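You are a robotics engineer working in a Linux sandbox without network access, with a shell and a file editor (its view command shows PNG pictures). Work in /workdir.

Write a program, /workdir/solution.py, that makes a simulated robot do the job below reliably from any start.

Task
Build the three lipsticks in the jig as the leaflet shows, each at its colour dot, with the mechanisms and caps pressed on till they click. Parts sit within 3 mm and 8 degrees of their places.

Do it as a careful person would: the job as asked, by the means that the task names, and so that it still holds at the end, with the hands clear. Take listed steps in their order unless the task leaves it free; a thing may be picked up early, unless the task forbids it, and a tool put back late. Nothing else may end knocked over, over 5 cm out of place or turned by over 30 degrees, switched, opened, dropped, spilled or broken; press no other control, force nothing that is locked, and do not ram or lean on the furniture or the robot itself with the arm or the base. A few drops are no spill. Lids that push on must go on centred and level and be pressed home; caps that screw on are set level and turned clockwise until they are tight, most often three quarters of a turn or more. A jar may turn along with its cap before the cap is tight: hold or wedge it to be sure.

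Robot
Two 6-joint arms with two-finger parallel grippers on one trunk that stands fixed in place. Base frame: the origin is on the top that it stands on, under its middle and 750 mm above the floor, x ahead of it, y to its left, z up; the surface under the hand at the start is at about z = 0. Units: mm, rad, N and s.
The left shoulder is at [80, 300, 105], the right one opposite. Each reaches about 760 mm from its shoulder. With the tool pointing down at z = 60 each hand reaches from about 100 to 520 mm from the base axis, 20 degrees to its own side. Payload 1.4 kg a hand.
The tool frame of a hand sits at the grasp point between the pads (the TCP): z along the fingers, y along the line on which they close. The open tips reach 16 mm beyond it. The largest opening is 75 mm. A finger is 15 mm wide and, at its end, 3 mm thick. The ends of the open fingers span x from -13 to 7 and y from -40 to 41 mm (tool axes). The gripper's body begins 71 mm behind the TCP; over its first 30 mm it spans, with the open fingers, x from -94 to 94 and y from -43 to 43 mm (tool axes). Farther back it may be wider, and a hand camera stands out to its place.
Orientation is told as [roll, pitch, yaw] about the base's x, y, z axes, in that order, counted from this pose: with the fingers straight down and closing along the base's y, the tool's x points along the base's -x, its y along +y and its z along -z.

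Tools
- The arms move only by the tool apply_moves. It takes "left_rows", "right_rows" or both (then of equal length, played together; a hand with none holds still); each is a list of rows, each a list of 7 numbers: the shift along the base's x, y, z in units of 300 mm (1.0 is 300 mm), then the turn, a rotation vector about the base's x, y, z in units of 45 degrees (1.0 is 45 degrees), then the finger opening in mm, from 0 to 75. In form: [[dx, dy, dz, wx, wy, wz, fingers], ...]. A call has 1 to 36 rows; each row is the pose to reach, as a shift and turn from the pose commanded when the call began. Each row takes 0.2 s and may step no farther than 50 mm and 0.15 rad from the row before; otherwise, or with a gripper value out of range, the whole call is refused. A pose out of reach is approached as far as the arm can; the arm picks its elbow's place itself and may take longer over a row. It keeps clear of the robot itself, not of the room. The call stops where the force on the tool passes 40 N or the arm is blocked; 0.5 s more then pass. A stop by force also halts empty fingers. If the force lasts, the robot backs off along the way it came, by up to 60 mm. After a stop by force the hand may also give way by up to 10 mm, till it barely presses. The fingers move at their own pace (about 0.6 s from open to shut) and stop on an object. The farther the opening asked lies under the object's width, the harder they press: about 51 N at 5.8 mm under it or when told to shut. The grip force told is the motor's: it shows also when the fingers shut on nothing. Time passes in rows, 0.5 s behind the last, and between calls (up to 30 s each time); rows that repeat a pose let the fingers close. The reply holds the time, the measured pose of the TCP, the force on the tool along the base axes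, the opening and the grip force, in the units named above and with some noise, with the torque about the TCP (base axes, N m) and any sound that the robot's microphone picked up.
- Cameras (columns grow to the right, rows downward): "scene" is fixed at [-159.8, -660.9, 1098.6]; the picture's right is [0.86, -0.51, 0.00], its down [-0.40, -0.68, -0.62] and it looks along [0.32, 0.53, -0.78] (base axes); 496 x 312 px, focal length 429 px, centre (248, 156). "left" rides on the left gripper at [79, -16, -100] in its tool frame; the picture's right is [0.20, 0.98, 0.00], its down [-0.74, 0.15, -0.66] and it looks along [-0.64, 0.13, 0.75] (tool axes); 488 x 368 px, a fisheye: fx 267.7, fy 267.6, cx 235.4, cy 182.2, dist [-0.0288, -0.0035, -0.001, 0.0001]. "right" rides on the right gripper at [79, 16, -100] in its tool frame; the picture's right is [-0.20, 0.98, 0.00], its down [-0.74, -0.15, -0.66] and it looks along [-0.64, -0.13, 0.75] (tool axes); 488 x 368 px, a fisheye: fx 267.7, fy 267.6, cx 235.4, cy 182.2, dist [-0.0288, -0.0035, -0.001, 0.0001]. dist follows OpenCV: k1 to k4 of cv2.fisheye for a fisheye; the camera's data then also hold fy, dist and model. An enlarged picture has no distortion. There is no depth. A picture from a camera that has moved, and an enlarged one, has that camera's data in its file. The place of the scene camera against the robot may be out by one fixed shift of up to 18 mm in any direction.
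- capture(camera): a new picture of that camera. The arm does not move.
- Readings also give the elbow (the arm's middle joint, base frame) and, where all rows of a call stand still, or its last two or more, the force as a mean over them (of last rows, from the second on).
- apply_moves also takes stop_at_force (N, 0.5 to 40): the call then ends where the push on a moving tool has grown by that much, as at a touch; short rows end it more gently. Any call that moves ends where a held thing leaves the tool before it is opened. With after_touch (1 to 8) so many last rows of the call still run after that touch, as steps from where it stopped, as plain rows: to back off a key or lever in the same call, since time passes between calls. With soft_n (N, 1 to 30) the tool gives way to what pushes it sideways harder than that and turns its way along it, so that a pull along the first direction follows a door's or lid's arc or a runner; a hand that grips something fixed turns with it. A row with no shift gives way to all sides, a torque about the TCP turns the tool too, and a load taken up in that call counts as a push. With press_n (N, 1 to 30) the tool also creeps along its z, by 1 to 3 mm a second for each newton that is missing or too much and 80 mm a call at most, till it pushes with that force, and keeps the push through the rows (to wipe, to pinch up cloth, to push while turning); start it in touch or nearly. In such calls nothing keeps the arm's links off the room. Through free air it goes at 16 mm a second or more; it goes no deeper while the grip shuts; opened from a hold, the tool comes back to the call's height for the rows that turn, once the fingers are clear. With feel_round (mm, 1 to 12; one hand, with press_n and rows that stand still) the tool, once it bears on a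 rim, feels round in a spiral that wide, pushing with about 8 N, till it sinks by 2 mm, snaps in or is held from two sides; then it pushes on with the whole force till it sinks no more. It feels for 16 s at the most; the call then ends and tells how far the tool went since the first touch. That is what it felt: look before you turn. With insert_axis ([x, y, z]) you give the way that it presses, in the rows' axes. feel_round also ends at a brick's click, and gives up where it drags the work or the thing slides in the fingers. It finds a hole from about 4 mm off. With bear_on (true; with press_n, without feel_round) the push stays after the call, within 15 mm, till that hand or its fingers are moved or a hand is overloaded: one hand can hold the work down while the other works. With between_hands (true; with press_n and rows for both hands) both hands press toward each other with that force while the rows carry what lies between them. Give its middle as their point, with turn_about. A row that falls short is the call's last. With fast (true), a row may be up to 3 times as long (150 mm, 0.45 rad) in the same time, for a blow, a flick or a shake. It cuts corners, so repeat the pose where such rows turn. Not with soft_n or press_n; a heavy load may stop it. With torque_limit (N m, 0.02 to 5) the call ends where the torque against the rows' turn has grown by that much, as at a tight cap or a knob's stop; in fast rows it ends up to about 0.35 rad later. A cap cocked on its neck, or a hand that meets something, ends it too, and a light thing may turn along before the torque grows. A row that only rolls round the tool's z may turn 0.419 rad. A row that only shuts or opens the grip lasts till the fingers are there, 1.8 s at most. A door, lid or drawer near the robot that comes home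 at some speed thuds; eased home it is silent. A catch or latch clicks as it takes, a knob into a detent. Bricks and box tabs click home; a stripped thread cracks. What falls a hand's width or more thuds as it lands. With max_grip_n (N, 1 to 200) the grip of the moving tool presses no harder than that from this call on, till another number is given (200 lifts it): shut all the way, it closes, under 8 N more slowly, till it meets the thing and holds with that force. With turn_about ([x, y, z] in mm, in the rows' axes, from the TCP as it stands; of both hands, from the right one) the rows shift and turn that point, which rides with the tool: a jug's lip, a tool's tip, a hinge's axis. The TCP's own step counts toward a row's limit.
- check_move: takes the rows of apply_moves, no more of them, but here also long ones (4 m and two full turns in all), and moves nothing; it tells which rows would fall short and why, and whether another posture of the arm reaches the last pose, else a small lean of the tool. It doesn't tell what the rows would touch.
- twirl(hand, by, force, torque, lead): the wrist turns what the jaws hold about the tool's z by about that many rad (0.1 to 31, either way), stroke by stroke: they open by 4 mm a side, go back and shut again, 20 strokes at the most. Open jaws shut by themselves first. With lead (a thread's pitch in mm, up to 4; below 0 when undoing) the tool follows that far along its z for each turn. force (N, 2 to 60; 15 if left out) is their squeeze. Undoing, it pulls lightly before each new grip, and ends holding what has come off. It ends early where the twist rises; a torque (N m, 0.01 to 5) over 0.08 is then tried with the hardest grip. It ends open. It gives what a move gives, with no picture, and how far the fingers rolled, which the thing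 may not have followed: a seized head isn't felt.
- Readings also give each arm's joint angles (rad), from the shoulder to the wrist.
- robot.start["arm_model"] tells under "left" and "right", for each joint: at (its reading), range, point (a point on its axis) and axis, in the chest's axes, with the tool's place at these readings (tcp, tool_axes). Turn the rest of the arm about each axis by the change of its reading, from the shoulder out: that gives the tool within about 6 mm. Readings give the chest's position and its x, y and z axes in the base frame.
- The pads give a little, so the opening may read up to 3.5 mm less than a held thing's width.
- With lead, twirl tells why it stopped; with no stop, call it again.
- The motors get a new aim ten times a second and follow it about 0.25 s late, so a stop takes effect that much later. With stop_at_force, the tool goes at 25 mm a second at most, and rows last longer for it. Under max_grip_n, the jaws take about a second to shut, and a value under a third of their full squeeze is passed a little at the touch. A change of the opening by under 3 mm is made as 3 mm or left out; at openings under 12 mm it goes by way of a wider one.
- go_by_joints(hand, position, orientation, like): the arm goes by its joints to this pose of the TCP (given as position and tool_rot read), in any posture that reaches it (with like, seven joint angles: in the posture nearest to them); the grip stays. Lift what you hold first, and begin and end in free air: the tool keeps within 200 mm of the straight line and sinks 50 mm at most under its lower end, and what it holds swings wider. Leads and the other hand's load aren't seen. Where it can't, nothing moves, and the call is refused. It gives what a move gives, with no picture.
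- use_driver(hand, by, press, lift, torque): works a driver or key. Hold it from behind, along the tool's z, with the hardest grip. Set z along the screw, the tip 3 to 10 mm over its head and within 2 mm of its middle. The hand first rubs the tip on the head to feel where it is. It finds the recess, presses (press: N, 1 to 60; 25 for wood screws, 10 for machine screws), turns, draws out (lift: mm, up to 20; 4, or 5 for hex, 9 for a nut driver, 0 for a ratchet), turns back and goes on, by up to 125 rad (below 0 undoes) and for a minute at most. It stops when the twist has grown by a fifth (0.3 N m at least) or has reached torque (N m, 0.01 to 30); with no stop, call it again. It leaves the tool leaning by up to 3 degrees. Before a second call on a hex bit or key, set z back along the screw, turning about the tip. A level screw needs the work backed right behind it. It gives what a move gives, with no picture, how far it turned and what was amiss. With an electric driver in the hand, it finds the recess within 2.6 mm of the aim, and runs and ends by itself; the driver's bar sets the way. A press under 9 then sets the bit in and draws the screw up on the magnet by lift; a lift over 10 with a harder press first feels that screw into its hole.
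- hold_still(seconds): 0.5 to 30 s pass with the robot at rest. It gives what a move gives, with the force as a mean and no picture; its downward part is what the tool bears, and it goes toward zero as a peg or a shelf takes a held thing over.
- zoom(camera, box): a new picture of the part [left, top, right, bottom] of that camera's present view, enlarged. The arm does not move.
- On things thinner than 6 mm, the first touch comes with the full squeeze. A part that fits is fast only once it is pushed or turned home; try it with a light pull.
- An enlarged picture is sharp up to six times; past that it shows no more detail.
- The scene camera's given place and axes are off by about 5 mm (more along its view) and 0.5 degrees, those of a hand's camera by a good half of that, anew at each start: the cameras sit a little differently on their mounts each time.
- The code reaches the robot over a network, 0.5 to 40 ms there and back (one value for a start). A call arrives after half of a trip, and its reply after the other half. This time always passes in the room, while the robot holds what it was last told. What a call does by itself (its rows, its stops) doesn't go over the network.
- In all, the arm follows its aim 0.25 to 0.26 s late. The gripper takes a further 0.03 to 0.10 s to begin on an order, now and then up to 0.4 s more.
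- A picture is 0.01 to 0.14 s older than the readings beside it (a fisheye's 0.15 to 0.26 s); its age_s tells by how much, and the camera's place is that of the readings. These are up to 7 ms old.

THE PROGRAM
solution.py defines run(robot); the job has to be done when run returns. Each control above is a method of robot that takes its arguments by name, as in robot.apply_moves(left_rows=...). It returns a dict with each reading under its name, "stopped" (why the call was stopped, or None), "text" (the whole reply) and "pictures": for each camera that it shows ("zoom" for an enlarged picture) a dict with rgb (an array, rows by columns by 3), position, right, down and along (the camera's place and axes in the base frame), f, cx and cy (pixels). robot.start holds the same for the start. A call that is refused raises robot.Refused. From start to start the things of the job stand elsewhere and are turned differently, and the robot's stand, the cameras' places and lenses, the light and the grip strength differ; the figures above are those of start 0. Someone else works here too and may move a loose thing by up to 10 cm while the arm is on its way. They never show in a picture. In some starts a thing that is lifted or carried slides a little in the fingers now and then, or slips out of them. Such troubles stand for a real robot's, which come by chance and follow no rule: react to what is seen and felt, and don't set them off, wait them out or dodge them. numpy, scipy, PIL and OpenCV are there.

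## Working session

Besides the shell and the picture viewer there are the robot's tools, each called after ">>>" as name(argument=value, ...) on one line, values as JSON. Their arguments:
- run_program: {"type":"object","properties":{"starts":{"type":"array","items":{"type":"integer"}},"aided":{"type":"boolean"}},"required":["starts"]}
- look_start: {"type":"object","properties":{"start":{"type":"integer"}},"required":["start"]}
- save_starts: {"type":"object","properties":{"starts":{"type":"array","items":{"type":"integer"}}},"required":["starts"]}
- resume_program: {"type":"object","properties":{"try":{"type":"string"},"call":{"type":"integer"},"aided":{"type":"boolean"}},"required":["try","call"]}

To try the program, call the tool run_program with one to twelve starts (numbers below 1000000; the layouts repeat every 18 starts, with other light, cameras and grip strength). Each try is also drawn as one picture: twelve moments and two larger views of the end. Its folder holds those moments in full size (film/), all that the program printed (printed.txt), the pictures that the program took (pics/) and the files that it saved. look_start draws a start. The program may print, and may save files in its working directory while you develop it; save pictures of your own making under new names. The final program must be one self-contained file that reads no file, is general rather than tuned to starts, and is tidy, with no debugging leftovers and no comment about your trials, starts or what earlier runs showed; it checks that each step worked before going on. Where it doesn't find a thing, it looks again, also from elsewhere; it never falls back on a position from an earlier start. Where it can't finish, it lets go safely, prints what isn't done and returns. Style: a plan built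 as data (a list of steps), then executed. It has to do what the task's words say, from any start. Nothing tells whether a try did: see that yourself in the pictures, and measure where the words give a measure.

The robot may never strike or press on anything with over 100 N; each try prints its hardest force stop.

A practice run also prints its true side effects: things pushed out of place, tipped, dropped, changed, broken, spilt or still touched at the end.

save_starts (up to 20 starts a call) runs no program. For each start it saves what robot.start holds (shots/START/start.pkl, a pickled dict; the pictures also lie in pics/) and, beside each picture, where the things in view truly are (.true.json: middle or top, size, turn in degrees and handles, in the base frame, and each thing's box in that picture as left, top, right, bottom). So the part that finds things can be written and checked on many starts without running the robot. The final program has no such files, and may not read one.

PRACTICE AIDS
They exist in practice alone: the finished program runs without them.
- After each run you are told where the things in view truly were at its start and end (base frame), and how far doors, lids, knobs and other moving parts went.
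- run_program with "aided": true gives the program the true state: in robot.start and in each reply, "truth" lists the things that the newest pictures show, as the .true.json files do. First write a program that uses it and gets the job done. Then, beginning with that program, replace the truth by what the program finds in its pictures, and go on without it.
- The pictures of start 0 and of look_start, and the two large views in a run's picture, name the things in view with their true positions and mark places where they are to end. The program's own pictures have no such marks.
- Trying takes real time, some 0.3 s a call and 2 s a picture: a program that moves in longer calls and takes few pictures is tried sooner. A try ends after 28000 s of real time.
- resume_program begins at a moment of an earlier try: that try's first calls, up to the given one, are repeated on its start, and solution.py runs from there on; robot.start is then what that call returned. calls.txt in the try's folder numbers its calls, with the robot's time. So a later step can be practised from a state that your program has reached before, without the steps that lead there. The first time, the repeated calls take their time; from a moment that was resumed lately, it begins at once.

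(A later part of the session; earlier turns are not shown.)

```bash
cd /workdir; ls runs | tail -20; wc -l dev/src/*; ls dev
```

```text
020_start7
021_start7
022_start0
023_start1
023_start16
023_start17
023_start4
024_start16
025_start16
026_start16
027_start16
028_start16
029_start0
029_start1
029_start17
029_start2
029_start3
029_start4
029_start5
029_start6
  162 dev/src/10_geometry.py
  142 dev/src/20_shapes.py
  199 dev/src/30_vision.py
  113 dev/src/35_parts.py
  228 dev/src/40_arm.py
  114 dev/src/50_room.py
   84 dev/src/55_calibration.py
   44 dev/src/60_search.py
  254 dev/src/70_handling.py
   82 dev/src/80_job.py
 1422 total
__pycache__
ba1.py
ba2.py
ba3.py
ba4.py
cal0.py
cam.py
dbg1.py
det0.py
det1.py
det2.py
det3.py
det4.py
det5.py
det6.py
det7.py
ds.py
fingerfit.py
fit0.py
h.py
jigfit0.py
kin.py
metro.py
metro2.py
mk.py
moved.py
plan0.py
plan1.py
play0.py
play1.py
recal.py
res.py
show.py
sol.py
src
t7.py
tail_go.py
tail_near.py
tail_rec.py
tail_survey.py
```

```bash
cd /workdir; cat dev/src/80_job.py; cat dev/res.py; cat dev/mk.py
```

```text
# ---------------------------------------------------------------- the job

Step = namedtuple('Step', 'kind colour dot')
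BULLETS = {'red': 'pink', 'black': 'red', 'teal': 'purple'}
PLAN = [Step(kind, {'base': dot, 'cap': dot, 'bullet': bullet}.get(kind, ''), dot)
        for kind in ('base', 'weight', 'mechanism', 'bullet', 'collar', 'cap') for dot, bullet in BULLETS.items()]


def fitting_parts(room, step):
    return [part for part in room.loose if (part.kind, part.colour) == (step.kind, step.colour)]


def all_found(room, steps):
    return all(len(fitting_parts(room, step)) >= sum(other[:2] == step[:2] for other in steps) for step in steps)


def prepare(room):
    calibration = Calibration(room)
    calibration.discover()
    for arm in room.arms:
        calibration.perform(arm)
    find_leaflet(room)
    survey(room, lambda: all_found(room, PLAN))
    room.trays = [part.pose.p for part in room.loose if part.kind != 'bullet']


def free_spots(room, near):
    """Places on the bare table between the robot and the jig, the nearest first."""
    places = grid([135, 165, 195, 225], room.jig.p[1] + span(360, 30), [0])
    x, y, _ = room.jig.inward(places).T
    free = (room.clutter_gap(places) > 35) & ((x < -70) | (abs(y) > 150))
    for centre, radius in [(place, 70) for place in room.trays] + [(arm.chain.foot, 170) for arm in room.arms]:
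        free &= np.linalg.norm(places[:, :2] - centre[:2], axis=1) > radius
    return [Pose(place) for place in sorted(places[free], key=lambda place: np.linalg.norm(place - near))]


def choose_grasp(room, step, near):
    """How to take the step's part, and where to put it down first if it cannot go straight to the jig."""
    if not fitting_parts(room, step):
        survey(room, lambda: fitting_parts(room, step), near)
    parts = fitting_parts(room, step)
    if not parts:
        raise Setback('the part is nowhere to be seen')
    seat = room.seat(room.holes[step.dot], FITTINGS[step.kind].release)
    for spare in (6.0, 1.0):
        options = [grasp for part in parts for grasp in grasps(room, part)]
        grasp = best_grasp(room, options, seat, spare)
        if grasp:
            return grasp, None
        for spot in free_spots(room, parts[0].pose.p):
            if leading_to(room, options, spot) and leading_to(room, grasps(room, Part(*step[:2], spot)), seat):
                grasp = best_grasp(room, options, spot, spare)
                if grasp:
                    return grasp, spot
    raise Setback(f'neither arm can get at the {parts[0]}')


def carry_out(room, step):
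    hole, near = room.holes[step.dot], room.jig.p
    for _ in range(8):
        arm = next((arm for arm in room.arms if arm.load), None)
        try:
            if arm is None:
                grasp, spot = choose_grasp(room, step, near)
                arm, near = grasp.arm, grasp.part.pose.p
                pick(room, grasp)
                if spot:
                    put_down(room, arm, spot)
                    continue
            check_top(room, arm, hole, insert(room, arm, hole))
            return
        except Setback as setback:
            log('SETBACK', setback); print('SETBACK', *step, setback)
            if 'neither' in str(setback): raise
            if arm and arm.load and not still_holds(arm):
                _TAG[0] = 'lost'
                near, arm.load = arm.pose.p, None
                arm.set_fingers(arm.WIDE)
                for swing in (0, 50 * DEG):
                    look_at(room, np.r_[near[:2], 20], swing)
                raise
    raise Setback('too many setbacks')
"""res.py last run:step ... -> builds solution.py that resumes at any of these checkpoints"""
import sys,re,os
L=[]
for a in sys.argv[2:]:
    n,k=a.split(':');c=int(re.search(rf'STEP {k} .* at call (\d+)',open(f'/workdir/runs/{n}/log.txt').read())[1]);L.append((n,int(k),c))
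open('/tmp/cfg.py','w').write(f'RESUME, LAST = {L or None}, {sys.argv[1]}\n');print(L)
os.system('cd /workdir; python dev/mk.py dev/tail_rec.py /tmp/cfg.py dev/tail_go.py')
"""mk.py [tail.py] -> solution.py ; without a tail the final program"""
import sys,glob
src=''.join(open(f).read().rstrip('\n')+'\n\n\n' for f in sorted(glob.glob('/workdir/dev/src/*.py'))).rstrip('\n')+'\n'
open('/workdir/dev/sol.py','w').write(src)
for t in sys.argv[1:]: src+='\n\n'+open(t).read()
open('/workdir/solution.py','w').write(src)
print(len(src.splitlines()),'lines')
```

```bash
cd /workdir; cat dev/src/70_handling.py
```

```text
# ---------------------------------------------------------------- handling

# How each kind of part is gripped and put in: its width at the fingers and the length that they
# leave bare at its foot; then, over the jig's top, the height of the ledge that would stop the
# fingers and those of the part's foot when it enters, is let go and rests.
Fitting = namedtuple('Fitting', 'width bare ledge entry release rest clicks')
FITTINGS = {
    'base': Fitting(24.0, 14.5, 0.0, 0.0, -12.0, -12.0, False),
    'weight': Fitting(18.0, 4.5, 18.0, 18.0, 13.0, -9.0, False),
    'mechanism': Fitting(16.8, 33.0, 0.0, 18.0, 4.0, 4.0, True),
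    'bullet': Fitting(11.6, 21.0, 58.0, 58.0, 38.0, 25.0, False),
    'collar': Fitting(24.0, 2.5, 0.0, 63.0, 20.0, 20.0, False),
    'cap': Fitting(24.0, 13.0, 0.0, 63.0, 29.0, 29.0, True),
}
PLAY = 18.0


def hold_for(kind, tilts):
    """The tool's poses in a part's frame when it grips the part at these tilts."""
    R = attitude(0.0, tilts)
    height = FITTINGS[kind].bare + 5.6 * np.sin(np.abs(tilts)) + np.cos(tilts)
    return Pose(np.multiply.outer(height, UP) - R @ Fingers.PINCH, R)


def placements(room, arm, kind, holds, pose):
    """A part at the pose, turned about its own axis in all ways, and for each hold and turn what
    it costs the arm to be there. The cost is infinite where it cannot be."""
    stances = pose @ Pose(np.zeros((36, 3)), turn(np.outer(np.arange(36) * 10 * DEG, UP)))
    tools = stances[None] @ holds[:, None]
    across = tools.R[..., 1]
    swing = wrap(np.arctan2(-across[..., 0], across[..., 1]) - arm.chain.polar(pose.p)[1])
    costs = np.full(swing.shape, np.inf)
    fair = (abs(swing) < 110 * DEG) & (tools.axis[..., 2] < -0.5) & (arm.chain.polar(tools.p)[0] < 660)
    if fair.any():
        tools = tools[fair]
        points = (tools[:, None] @ Pose(hand_points(FITTINGS[kind].width + PLAY))).p
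        sight = pose.p + ((tools @ arm.mount).p - pose.p)[:, None] * np.linspace(0.1, 0.9, 25)[:, None]
        margin = np.minimum(arm.margin(tools), arm.margin(tools.shifted(UP * 50)))
        clutter, furniture = room.clutter_gap(points, pose.p).min(-1), room.furniture_gap(points).min(-1)
        cost = ((swing[fair] / (60 * DEG)) ** 2 + 3 * np.clip(1 - margin / 0.25, 0, 1) ** 2
                + 8 * np.clip(1 - clutter / 14, 0, 1) ** 2 + 5 * np.clip(1 - furniture / 35, 0, 1) ** 2
                + 3 * np.clip(1 - room.elbow_room(arm, points).min(-1) / 35, 0, 2.5) ** 2
                + 4 * np.clip(1 - room.clutter_gap(sight, pose.p).min(-1) / 14, 0, 1.5) ** 2
                + (arm.chain.polar(tools.p)[0] / 450) ** 4)
        costs[fair] = np.where((margin > 0.03) & (clutter > 2) & (furniture > 6), cost, np.inf)
    return stances, costs


@dataclass(eq=False)
class Grasp:
    """A way to take a part: its pose, turned as suits the arm, and the tool's pose in its frame."""
    arm: Arm
    part: Part
    stance: Pose
    hold: Pose
    cost: float


def grasps(room, part):
    """The ways for either arm to take a part."""
    tilts, options = span(40, 5) * DEG, []
    holds = hold_for(part.kind, tilts)
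    for arm in room.arms:
        stances, costs = placements(room, arm, part.kind, holds, part.pose)
        for hold, tilt, some in zip(holds, tilts, costs):
            options += [Grasp(arm, part, stances[k], hold, cost + ((tilt - 8 * DEG) / (20 * DEG)) ** 2)
                        for k, cost in enumerate(some) if cost < np.inf]
    return options


def leading_to(room, options, goal):
    """Those of the grasps with which the part can then be brought to the goal, the best first."""
    total = {}
    for arm in room.arms:
        own = [grasp for grasp in options if grasp.arm is arm]
        holds = {id(grasp.hold): grasp.hold for grasp in own}
        if own:
            later = dict(zip(holds, placements(room, arm, own[0].part.kind, joined(*holds.values()), goal)[1].min(1)))
            total.update({grasp: grasp.cost + later[id(grasp.hold)] for grasp in own})
    return sorted((grasp for grasp in total if total[grasp] < np.inf), key=total.get)


def best_grasp(room, options, goal, spare):
    """The best grasp for the goal that the robot allows. Those that it does not are struck off."""
    for grasp in leading_to(room, options, goal):
        if room.allows(grasp.arm, grasp.stance @ grasp.hold, spare):
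            return grasp
        options.remove(grasp)
    return None


def close_up(arm, *bodies):
    """A picture that the bodies just fill."""
    return arm.look(np.vstack([pose.outward(circle(UP * z, shape.radius + 5, 8)[:, :3])
                               for shape, pose in bodies for z in (-4, shape.height + 3)]))


def still_holds(arm):
    return arm.reading('width') > 3


def measure_load(arm, *also):
    """Measures how the load sits in the fingers, where it may have slid or swung. Returns the picture,
    which also holds the other bodies, and the load as a body in it."""
    if not still_holds(arm):
        raise Setback(f'the {arm.load} is not between the fingers')
    own = arm.load.pose
    own = own.nudged(np.r_[0, -own.p[1], 0, np.cross(own.axis, unit(own.axis * [1, 0, 1]))])
    picture = close_up(arm, Body(arm.load.shape, arm.pose @ own), *also)
    pose, pinch, across = picture.tool @ own, picture.tool.outward(Fingers.PINCH), picture.tool.R[:, 1]
    axes = np.c_[np.cross(across, pose.axis), across, pose.axis]
    ahead, along, pitch = grid(span(4, 0.8), span(8, 0.8), span(12, 1.5) * DEG).T
    spins = np.outer(pitch, across)
    changes = np.c_[np.c_[ahead, 0 * ahead, along] @ axes.T + np.cross(spins, pose.p - pinch), spins]
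    prior = spread([2.0, 1.0, 2.0], np.array([0.5, 3.0, 0.1]) * DEG, axes)
    fit = max((picture.fit([Body(arm.load.shape, pose)], prior, changes=some, step=0.9) for some in (None, changes)),
              key=lambda fit: fit.support)
    if fit.support < 0.4:
        raise Setback(f'the {arm.load} does not show in the fingers as it should')
    arm.load.pose = picture.tool.inverse() @ fit.pose
    return picture, Body(arm.load.shape, fit.pose)


def pick(room, grasp):
    """Takes a part, and leaves it as the arm's load with its pose in the tool's frame."""
    arm, wanted, stance, hold = grasp.arm, grasp.part, grasp.stance, grasp.hold
    fitting = FITTINGS[wanted.kind]
    arm.opening = fitting.width + PLAY
    arm.travel((stance @ hold).shifted(UP * max(0.0, 68 - stance.p[2] - fitting.bare)))
    room.update(arm.look(stance.outward(grid([-50, 50], [-65, 65], [0, 45]))))
    part = next((part for part in room.loose
                 if str(part) == str(wanted) and np.linalg.norm(part.pose.p - stance.p) < 14), None)
    if part is None:
        raise Setback(f'the {wanted} is not where it was seen')
    stance = Pose(part.pose.p, stance.R)
    if room.clutter_gap((stance @ hold).outward(hand_points(arm.opening)), stance.p).min() < 0:
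        raise Setback(f'there is no longer room for the hand round the {part}')
    for lift, tolerance, reach in [(part.shape.height + 5 - fitting.bare, 3.0, 7.0), (0.0, 1.3, 3.0)]:
        arm.settle((stance @ hold).shifted(UP * lift), tolerance, step=10.0, stop_at_force=15)
        picture = close_up(arm, Body(part.shape, stance))
        fit = fit_standing(picture, part.shape, stance, reach)
        if fit.support < 0.45:
            room.loose.remove(part)
            raise Setback(f'the {part} is not under the fingers')
        stance = Pose(fit.pose.p, stance.R)
    room.loose.remove(part)
    arm.load = Part(part.kind, part.colour, picture.tool.inverse() @ stance)
    if abs(arm.set_fingers(0.0) + 1.5 - fitting.width) > 2.5:
        let_go(arm)
        raise Setback(f'the fingers did not close on the {part}')
    arm.glide(arm.pose.shifted(UP * 15))
    measure_load(arm)


def bring(room, arm, goal, height):
    """Carries the load to a height over the goal. Returns the goal, turned as suits the arm."""
    hold = arm.load.pose.inverse()
    stances, (costs,) = placements(room, arm, arm.load.kind, hold[None], goal)
    for k in np.argsort(costs):
        if costs[k] < np.inf and room.allows(arm, stances[k] @ hold):
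            arm.travel(stances[k].shifted(UP * height) @ hold)
            return stances[k]
    raise Setback(f'the {arm.load} sits in the fingers so that it cannot be put in its place')


def let_go(arm):
    """Opens the fingers and lifts them straight off the load."""
    arm.set_fingers(FITTINGS[arm.load.kind].width + PLAY)
    arm.load = None
    arm.glide(arm.pose.shifted(UP * 45), step=12.0)


def put_down(room, arm, spot):
    """Stands the load on the table."""
    part = arm.load
    spot = bring(room, arm, spot, 30.0)
    measure_load(arm)
    start = spot.shifted(UP * 10) @ part.pose.inverse()
    arm.settle(start, 2.0)
    arm.bear_down(start, 20.0, 3.0)
    room.loose.append(Part(part.kind, part.colour, Pose(arm.pose.outward(part.pose.p))))
    let_go(arm)


def line_up(room, arm, hole):
    """Brings the load to just over its seat, by pictures that show both. It only ever goes down,
    since the joints jump aside when they reverse. Returns the jig's pose, and where the load's foot
    is from the middle of the hole's mouth."""
    fitting, jig, mouth = FITTINGS[arm.load.kind], room.jig, JIG.HOLES[hole]
    upright = bring(room, arm, room.seat(hole, fitting.release), fitting.entry - fitting.release + 27).R
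    held = measure_load(arm)[1]
    picture = arm.look(jig.outward(mouth + grid([-40, 32], [-85, 85], [0, fitting.entry])))
    fit = picture.fit([Body(JIG, jig)] + [part.body for part in room.built(jig)], spread(5.0, 0.7 * DEG),
                      [held], shifts(span(12, 1.5), span(12, 1.5), span(6, 2)), step=2.5)
    if fit.support < 0.35:
        raise Setback('the jig does not show as it should')
    jig = fit.pose

    def hover(gap, gain):
        arm.ease(Pose(jig.outward(mouth + UP * (fitting.entry + gap)), upright) @ arm.load.pose.inverse(), gain)

    for _ in range(4):
        hover(17, 1.0)
        gap = 17
        while gap > 5.5:
            hover(min(gap - 2.5, max(gap - 6, 3.5)), 0.6)
            picture, held = measure_load(arm, Body(SHAPES['collar'], jig @ Pose(mouth + UP * (fitting.entry - 15))))
            jig = fit_stack(room, picture, hole, jig, [held])
            foot = held.pose.p - jig.outward(mouth)
            gap = foot[2] - fitting.entry
        if np.hypot(*foot[:2]) < 1.7:
            return jig, foot
        hover(22, 0.0)
    raise Setback(f'the {arm.load} does not come into line with its seat')


def fit_stack(room, picture, hole, jig, others):
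    """The jig's pose as it follows from one stack, or from its empty hole."""
    bodies = [Body(part.shape, jig @ part.pose) for part in room.stacks[hole]] or [Body(JIG, jig)]
    fit = picture.fit(bodies, spread(1.5, 0.1 * DEG), [*others, Body(JIG, jig)],
                      shifts(span(4, 0.5), span(4, 0.5)), step=0.8)
    if fit.support < 0.35:
        raise Setback('the seat does not show as it should')
    return fit.pose @ bodies[0].pose.inverse() @ jig


def insert(room, arm, hole):
    """Puts the load in its place on a stack and lets go of it. Returns the jig's pose."""
    part, fitting = arm.load, FITTINGS[arm.load.kind]
    jig, foot = line_up(room, arm, hole)
    start = arm.pose.shifted(foot * [-0.6, -0.6, 0])
    bare = part.pose.inward([Fingers.TIP, Fingers.FLARE[0]])[:, 2].min()
    distance = foot[2] - max(fitting.release, fitting.ledge - bare + 0.5)
    home = arm.bear_down(start, distance - 3 * fitting.clicks, 8.0)[0] > distance - (6.0 if fitting.clicks else 1.6)
    if home and fitting.clicks:
        home = arm.bear_down(start, distance, 30.0, for_click=True)[1]
    if not home:
        arm.glide(start.shifted(UP * 6), step=8.0)
        raise Setback(f'the {part} does not go home')
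    room.stacks[hole].append(Part(part.kind, part.colour, Pose(JIG.HOLES[hole] + UP * fitting.rest)))
    let_go(arm)
    return jig


def check_top(room, arm, hole, jig):
    """Makes sure that the part last put on a stack shows in its place."""
    part = room.stacks[hole].pop()
    pose = jig @ part.pose
    picture = close_up(arm, Body(part.shape, pose), Body(SHAPES['base'], jig @ Pose(JIG.HOLES[hole] - UP * 8)))
    jig = fit_stack(room, picture, hole, jig, [Body(part.shape, pose)])
    below = [Body(JIG, jig)] + [Body(other.shape, jig @ other.pose) for other in room.stacks[hole]]
    fit = picture.fit([Body(part.shape, jig @ part.pose)], spread([0.5, 0.5, 2.0], 0.5 * DEG), below,
                      shifts(span(1, 0.5), span(1, 0.5), span(4, 0.5)), step=0.8)
    room.stacks[hole].append(part)
```

```bash
cd /workdir; cat dev/src/10_geometry.py dev/src/20_shapes.py
```

```text
"""Builds three lipsticks in their jig with two soft arms and their hand cameras.

The arms first calibrate themselves on the jig. Each part is then found, measured, gripped,
measured again in the fingers and lined up with its seat in one picture before it goes in.
Lengths are in mm, angles in rad and forces in N.
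"""
import re
from collections import namedtuple
from dataclasses import dataclass, field
from itertools import product

import cv2
import numpy as np
from scipy.optimize import least_squares
from scipy.spatial.transform import Rotation

DEG = np.pi / 180
UP = np.array([0.0, 0.0, 1.0])


class Setback(Exception):
    """A step did not work out; the message tells what was seen or felt."""


# ---------------------------------------------------------------- geometry

def unit(v):
    return v / (np.linalg.norm(v, axis=-1, keepdims=True) + 1e-12)


def turn(rotation_vector):
    return Rotation.from_rotvec(np.array(rotation_vector, float)).as_matrix()


def rotation_vector(matrix):
    return Rotation.from_matrix(matrix).as_rotvec()


def wrap(angle):
    return (angle + np.pi) % (2 * np.pi) - np.pi


def grid(*axes):
    """All combinations of the values on the axes, one to a row."""
    return np.stack(np.meshgrid(*axes, indexing='ij'), -1).reshape(-1, len(axes)).astype(float)


def span(reach, step):
    count = int(reach / step + 1e-6)
    return np.arange(-count, count + 1) * step


@dataclass
class Pose:
    """A rigid placement, or an array of them."""
    p: np.ndarray
    R: np.ndarray = field(default_factory=lambda: np.eye(3))

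    def __post_init__(self):
        self.p = np.array(self.p, float)

    def __matmul__(self, other):
        return Pose(self.p + (self.R @ other.p[..., None])[..., 0], self.R @ other.R)

    def __getitem__(self, index):
        return Pose(self.p[index], self.R[index])

    def inverse(self):
        back = np.swapaxes(self.R, -1, -2)
        return Pose(-(back @ self.p[..., None])[..., 0], back)

    def outward(self, points):
        return np.asarray(points, float) @ self.R.T + self.p

    def inward(self, points):
        return (np.asarray(points, float) - self.p) @ self.R

    def shifted(self, shift):
        return Pose(self.p + shift, self.R)

    def nudged(self, change):
        """Shifted by change[:3] and turned about its own origin by change[3:]."""
        return Pose(self.p + change[..., :3], turn(change[..., 3:]) @ self.R)

    def change_to(self, other):
        spin = rotation_vector(other.R @ np.swapaxes(self.R, -1, -2))
        return np.concatenate(np.broadcast_arrays(other.p - self.p, spin), -1)

    @property
    def axis(self):
        return self.R[..., 2]


def joined(*series):
    """One array of poses from single poses and arrays of them."""
    return Pose(np.vstack([poses.p for poses in series]), np.vstack([poses.R.reshape(-1, 3, 3) for poses in series]))


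def straight(start, goal, step=30.0):
    """Poses that lead from the start straight to the goal."""
    change = start.change_to(goal)
    count = int(max(np.linalg.norm(change[:3]) / step, np.linalg.norm(change[3:]) / 0.11)) + 1
    return start.nudged(np.linspace(0, change, count + 1)[1:])


def attitude(yaw, tilt):
    """Tool axes for fingers that point down and, by the tilt, toward the heading yaw."""
    yaw, tilt = np.broadcast_arrays(yaw, tilt)
    return (turn(np.multiply.outer(yaw, UP)) @ turn(np.multiply.outer(tilt, [0, -1, 0]))
            @ np.diag([-1.0, 1.0, -1.0]))


class Chain:
    """Kinematics of one arm."""
    JOINTS = [0, 1, 3, 4, 5, 6]

    def __init__(self, model, chest):
        self.home = np.array(model['at'])[self.JOINTS]
        self.limits = np.array(model['range'])[self.JOINTS]
        self.points = np.array(model['point'])[self.JOINTS] + chest
        self.axes = unit(np.array(model['axis'])[self.JOINTS])
        self.tool = Pose(np.add(model['tcp'], chest),
                         turn(rotation_vector(np.transpose(model['tool_axes']))))
        self.foot = self.points[0, :2]

    def links(self, q):
        """The tool's pose, and each joint's place and axis."""
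        link, points, axes = Pose(np.zeros(3)), [], []
        for j, (point, axis) in enumerate(zip(self.points, self.axes)):
            spin = turn(np.multiply.outer(q[..., j] - self.home[j], axis))
            link = link @ Pose(point - spin @ point, spin)
            points.append(link.p + link.R @ point)
            axes.append(link.R @ axis)
        return link @ self.tool, np.stack(points, -2), np.stack(axes, -2)

    def polar(self, point):
        x, y = np.moveaxis(np.asarray(point)[..., :2] - self.foot, -1, 0)
        return np.hypot(x, y), np.arctan2(y, x)

    def solve(self, goal):
        """Joint angles for the goal, limits aside, and whether they meet it."""
        bearing = self.polar(goal.p)[1]
        q = np.tile(self.home, np.shape(bearing) + (1,))
        q[..., 0] += (bearing - self.polar(self.tool.p)[1]) * self.axes[0, 2]
        scale = np.repeat([1.0, 200.0], 3)
        for _ in range(18):
            tool, points, axes = self.links(q)
            error = tool.change_to(goal) * scale
            if np.abs(error).max() < 0.01:
                break
            rates = np.concatenate([np.cross(axes, tool.p[..., None, :] - points), axes], -1) * scale
            step = np.linalg.solve(rates @ np.swapaxes(rates, -1, -2) + 30 * np.eye(6),
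                                   rates @ error[..., None])[..., 0]
            q = q + step / np.maximum(1, np.abs(step).max(-1, keepdims=True) / 0.4)
        return q, np.abs(error).max(-1) < 0.5

    def margin(self, q):
        """How far the joints stay from their limits."""
        return np.minimum(q - self.limits[:, 0], self.limits[:, 1] - q).min(-1)



# ---------------------------------------------------------------- shapes
# An outline is an array of points on edges: their places, then their tangents.

def circle(centre, radius, count):
    angle = 2 * np.pi * (np.arange(count) + 0.5) / count
    cos, sin, zero = np.cos(angle), np.sin(angle), np.zeros(count)
    return np.c_[np.add(centre, radius * np.c_[cos, sin, zero]), -sin, cos, zero]


def line(start, end, count):
    start, end = np.array(start, float), np.array(end, float)
    share = (np.arange(count)[:, None] + 0.5) / count
    return np.c_[start + share * (end - start), np.tile(unit(end - start), (count, 1))]


def placed(edges, pose):
    return np.c_[pose.outward(edges[:, :3]), edges[:, 3:] @ pose.R.T]


class Turned:
    """A round part: its section as (radius, height), the corners of the section that show as
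    rims, and the sides of it that show as silhouettes. The origin is in the middle of its foot."""

    def __init__(self, section, rims, sides):
        self.section, self.rims, self.sides = np.array(section, float), rims, sides
        self.radius, self.height = self.section.max(0)
        self.middle = UP * self.height / 2
        self.rim = self.section[self.section[:, 1] > self.height - 2, 0].max() - 0.9
        self.reach = np.hypot(self.radius, self.height / 2)
        solid = np.zeros((700, 140), np.uint8)
        cv2.fillPoly(solid, [np.round((self.section + [0, 5]) * 10).astype(np.int32)], 1)
        self.solid = cv2.erode(solid, np.ones((3, 3))).astype(bool)

    def contains(self, points):
        column = np.minimum(np.hypot(points[..., 0], points[..., 1]) * 10 + 0.5, 139)
        return self.solid[np.clip(points[..., 2] * 10 + 50.5, 0, 699).astype(int), column.astype(int)]

    def outline(self, eye):
        edges = [circle(UP * z, r, int(4 * r) + 12) for r, z in self.section[self.rims]]
        for k in self.sides:
            (r0, z0), (r1, z1) = self.section[k:k + 2]
            level = r0 + (r1 - r0) * (eye[2] - z0) / (z1 - z0)
            if abs(level) < np.hypot(*eye[:2]):
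                for side in (-1, 1):
                    angle = np.arctan2(eye[1], eye[0]) + side * np.arccos(level / np.hypot(*eye[:2]))
                    way = np.array([np.cos(angle), np.sin(angle), 0])
                    edges.append(line(way * r0 + UP * z0, way * r1 + UP * z1, int(abs(z1 - z0) / 1.5) + 1))
        return np.vstack(edges)

    def visible_outline(self, eye):
        edges = self.outline(eye)
        return edges[~blocked(edges[:, :3], eye, Body(self, Pose(np.zeros(3))))]


class Jig:
    """The jig's top, with its origin on the mouth of the middle hole and its dots toward -x."""
    TOP, DEPTH, MOUTH = 19.5, 12.0, 13.3
    HOLES = np.array([[0, 66.0, 0], [0, 0, 0], [0, -66.0, 0]])
    DOTS = HOLES - [25, 0, 0]
    CORNERS = np.array([[-36.0, -112, 0], [28, -112, 0], [28, 112, 0], [-36, 112, 0]])
    middle, reach = np.zeros(3), 120.0

    def contains(self, points):
        x, y, z = np.moveaxis(points, -1, 0)
        return (z < -0.3) & (np.hypot(x, (y + 33) % 66 - 33) > 12.7) & (abs(x + 4) < 32) & (abs(y) < 112)

    def outline(self, eye=None):
        sides = zip(self.CORNERS, np.roll(self.CORNERS, -1, 0))
        return np.vstack([circle(hole, self.MOUTH, 36) for hole in self.HOLES]
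                         + [circle(dot, 6.5, 28) for dot in self.DOTS]
                         + [line(a, b, int(np.linalg.norm(b - a) / 3.5)) for a, b in sides])


class Leaflet:
    """The leaflet that stands behind the jig, with its origin in the middle of its lower edge."""
    CORNERS = np.array([[0, -215.0, 0], [0, 215, 0], [0, 215, 305], [0, -215, 305]])
    USUAL = Pose([205, 0, -Jig.TOP], turn([0, 30 * DEG, 0]))

    def outline(self, eye=None):
        return np.vstack([line(a, b, 50) for a, b in zip(self.CORNERS, np.roll(self.CORNERS, -1, 0))])


class Fingers:
    """The two fingers at an opening, in the tool's frame."""
    BACK = np.array([[5.3, 19.2, -40], [5.0, 7.5, -11.4], [4.6, 3.0, 15.5]])
    FLARE = np.array([[-6.4, 0, 16], [-18.6, 0.1, 2.5], [-47.9, 2.05, -30]])
    TIP = np.array([4.2, 1.5, 17.0])
    PINCH = np.array([-1.0, 0, 16.0])
    middle, reach = np.array([0, 0, -28.0]), 110.0

    def __init__(self, opening):
        self.opening = opening

    def contains(self, points):
        """True within the fingers or the gripper's body, with a margin."""
        x, y, z = np.moveaxis(points, -1, 0)
        out = abs(y) - self.opening / 2
        thick = np.interp(z, [-70, -11, 16], [34, 8.5, 4])
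        finger = (z < 17.6) & (x < 6.5) & (x > 0.9 * z - 22) & (out > 0.04 * (16 - z) - 0.9) & (out < thick)
        return finger | ((z < -58) & (x < 12) & (abs(y) < 62))

    def outline(self, eye=None):
        edges = [line(self.TIP - [0, 0.3, 0], self.TIP + [0, 0.3, 0], 3)]
        for path in (self.BACK, self.FLARE):
            edges += [line(a, b, 20)[2:-2] for a, b in zip(path, path[1:])]
        one = np.vstack(edges) + [0, self.opening / 2, 0, 0, 0, 0]
        return np.vstack([one, one * [1, -1, 1, 1, -1, 1]])


SHAPES = {
    'base': Turned([(0, 0), (11.2, 0), (12, 0.8), (12, 30), (10.8, 30), (10, 29.2), (10, 3), (0, 3)],
                   rims=[2, 3, 4, 5], sides=[2]),
    'weight': Turned([(0, 0), (7.7, 0), (9, 1.35), (9, 10.4), (8, 11.4), (0, 11.4)],
                     rims=[2, 3, 4], sides=[2]),
    'mechanism': Turned([(0, 0), (8.3, 0), (9.75, 1.5), (9.75, 14), (12, 14), (12, 16), (9.7, 16),
                         (9.7, 30.5), (8.4, 32), (8.4, 54), (7.3, 54), (6.5, 53.15), (6.5, 21), (0, 21)],
                        rims=[2, 4, 5, 7, 8, 9, 10, 11], sides=[2]),
    'bullet': Turned([(0, 0), (5.6, 0), (6.3, 0.7), (6.3, 11.2), (5.8, 11.2), (5.8, 32.9), (3.7, 37), (0, 39)],
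                     rims=[2, 4, 6], sides=[2, 4, 5]),
    'collar': Turned([(10.75, 0), (12, 0), (12, 9), (10.75, 9), (10.05, 8.25), (10.05, 0.65)],
                     rims=[1, 2, 3, 4, 5], sides=[1]),
    'cap': Turned([(10, 0), (12, 0), (12, 38.5), (10.5, 40), (0, 40), (0, 38), (10, 38)],
                  rims=[1, 2, 3], sides=[1]),
}
JIG, LEAFLET = Jig(), Leaflet()
TRAY_FLOOR = 4.0
Body = namedtuple('Body', 'shape pose')


def blocked(points, eye, body):
    """Which of the points the body hides from the eye."""
    points, eye = body.pose.inward(points), body.pose.inward(eye)
    way = unit(eye - points)
    nearest = ((body.shape.middle - points) * way).sum(-1)
    hidden = np.linalg.norm(points + way * nearest[:, None] - body.shape.middle, axis=-1) < body.shape.reach
    start = np.maximum(nearest[hidden] - body.shape.reach, 0.5)
    steps = start[:, None] + np.linspace(0, 2 * body.shape.reach, 130)
    rays = points[hidden, None] + way[hidden, None] * steps[..., None]
    hidden[hidden] = body.shape.contains(rays).any(-1)
    return hidden
```

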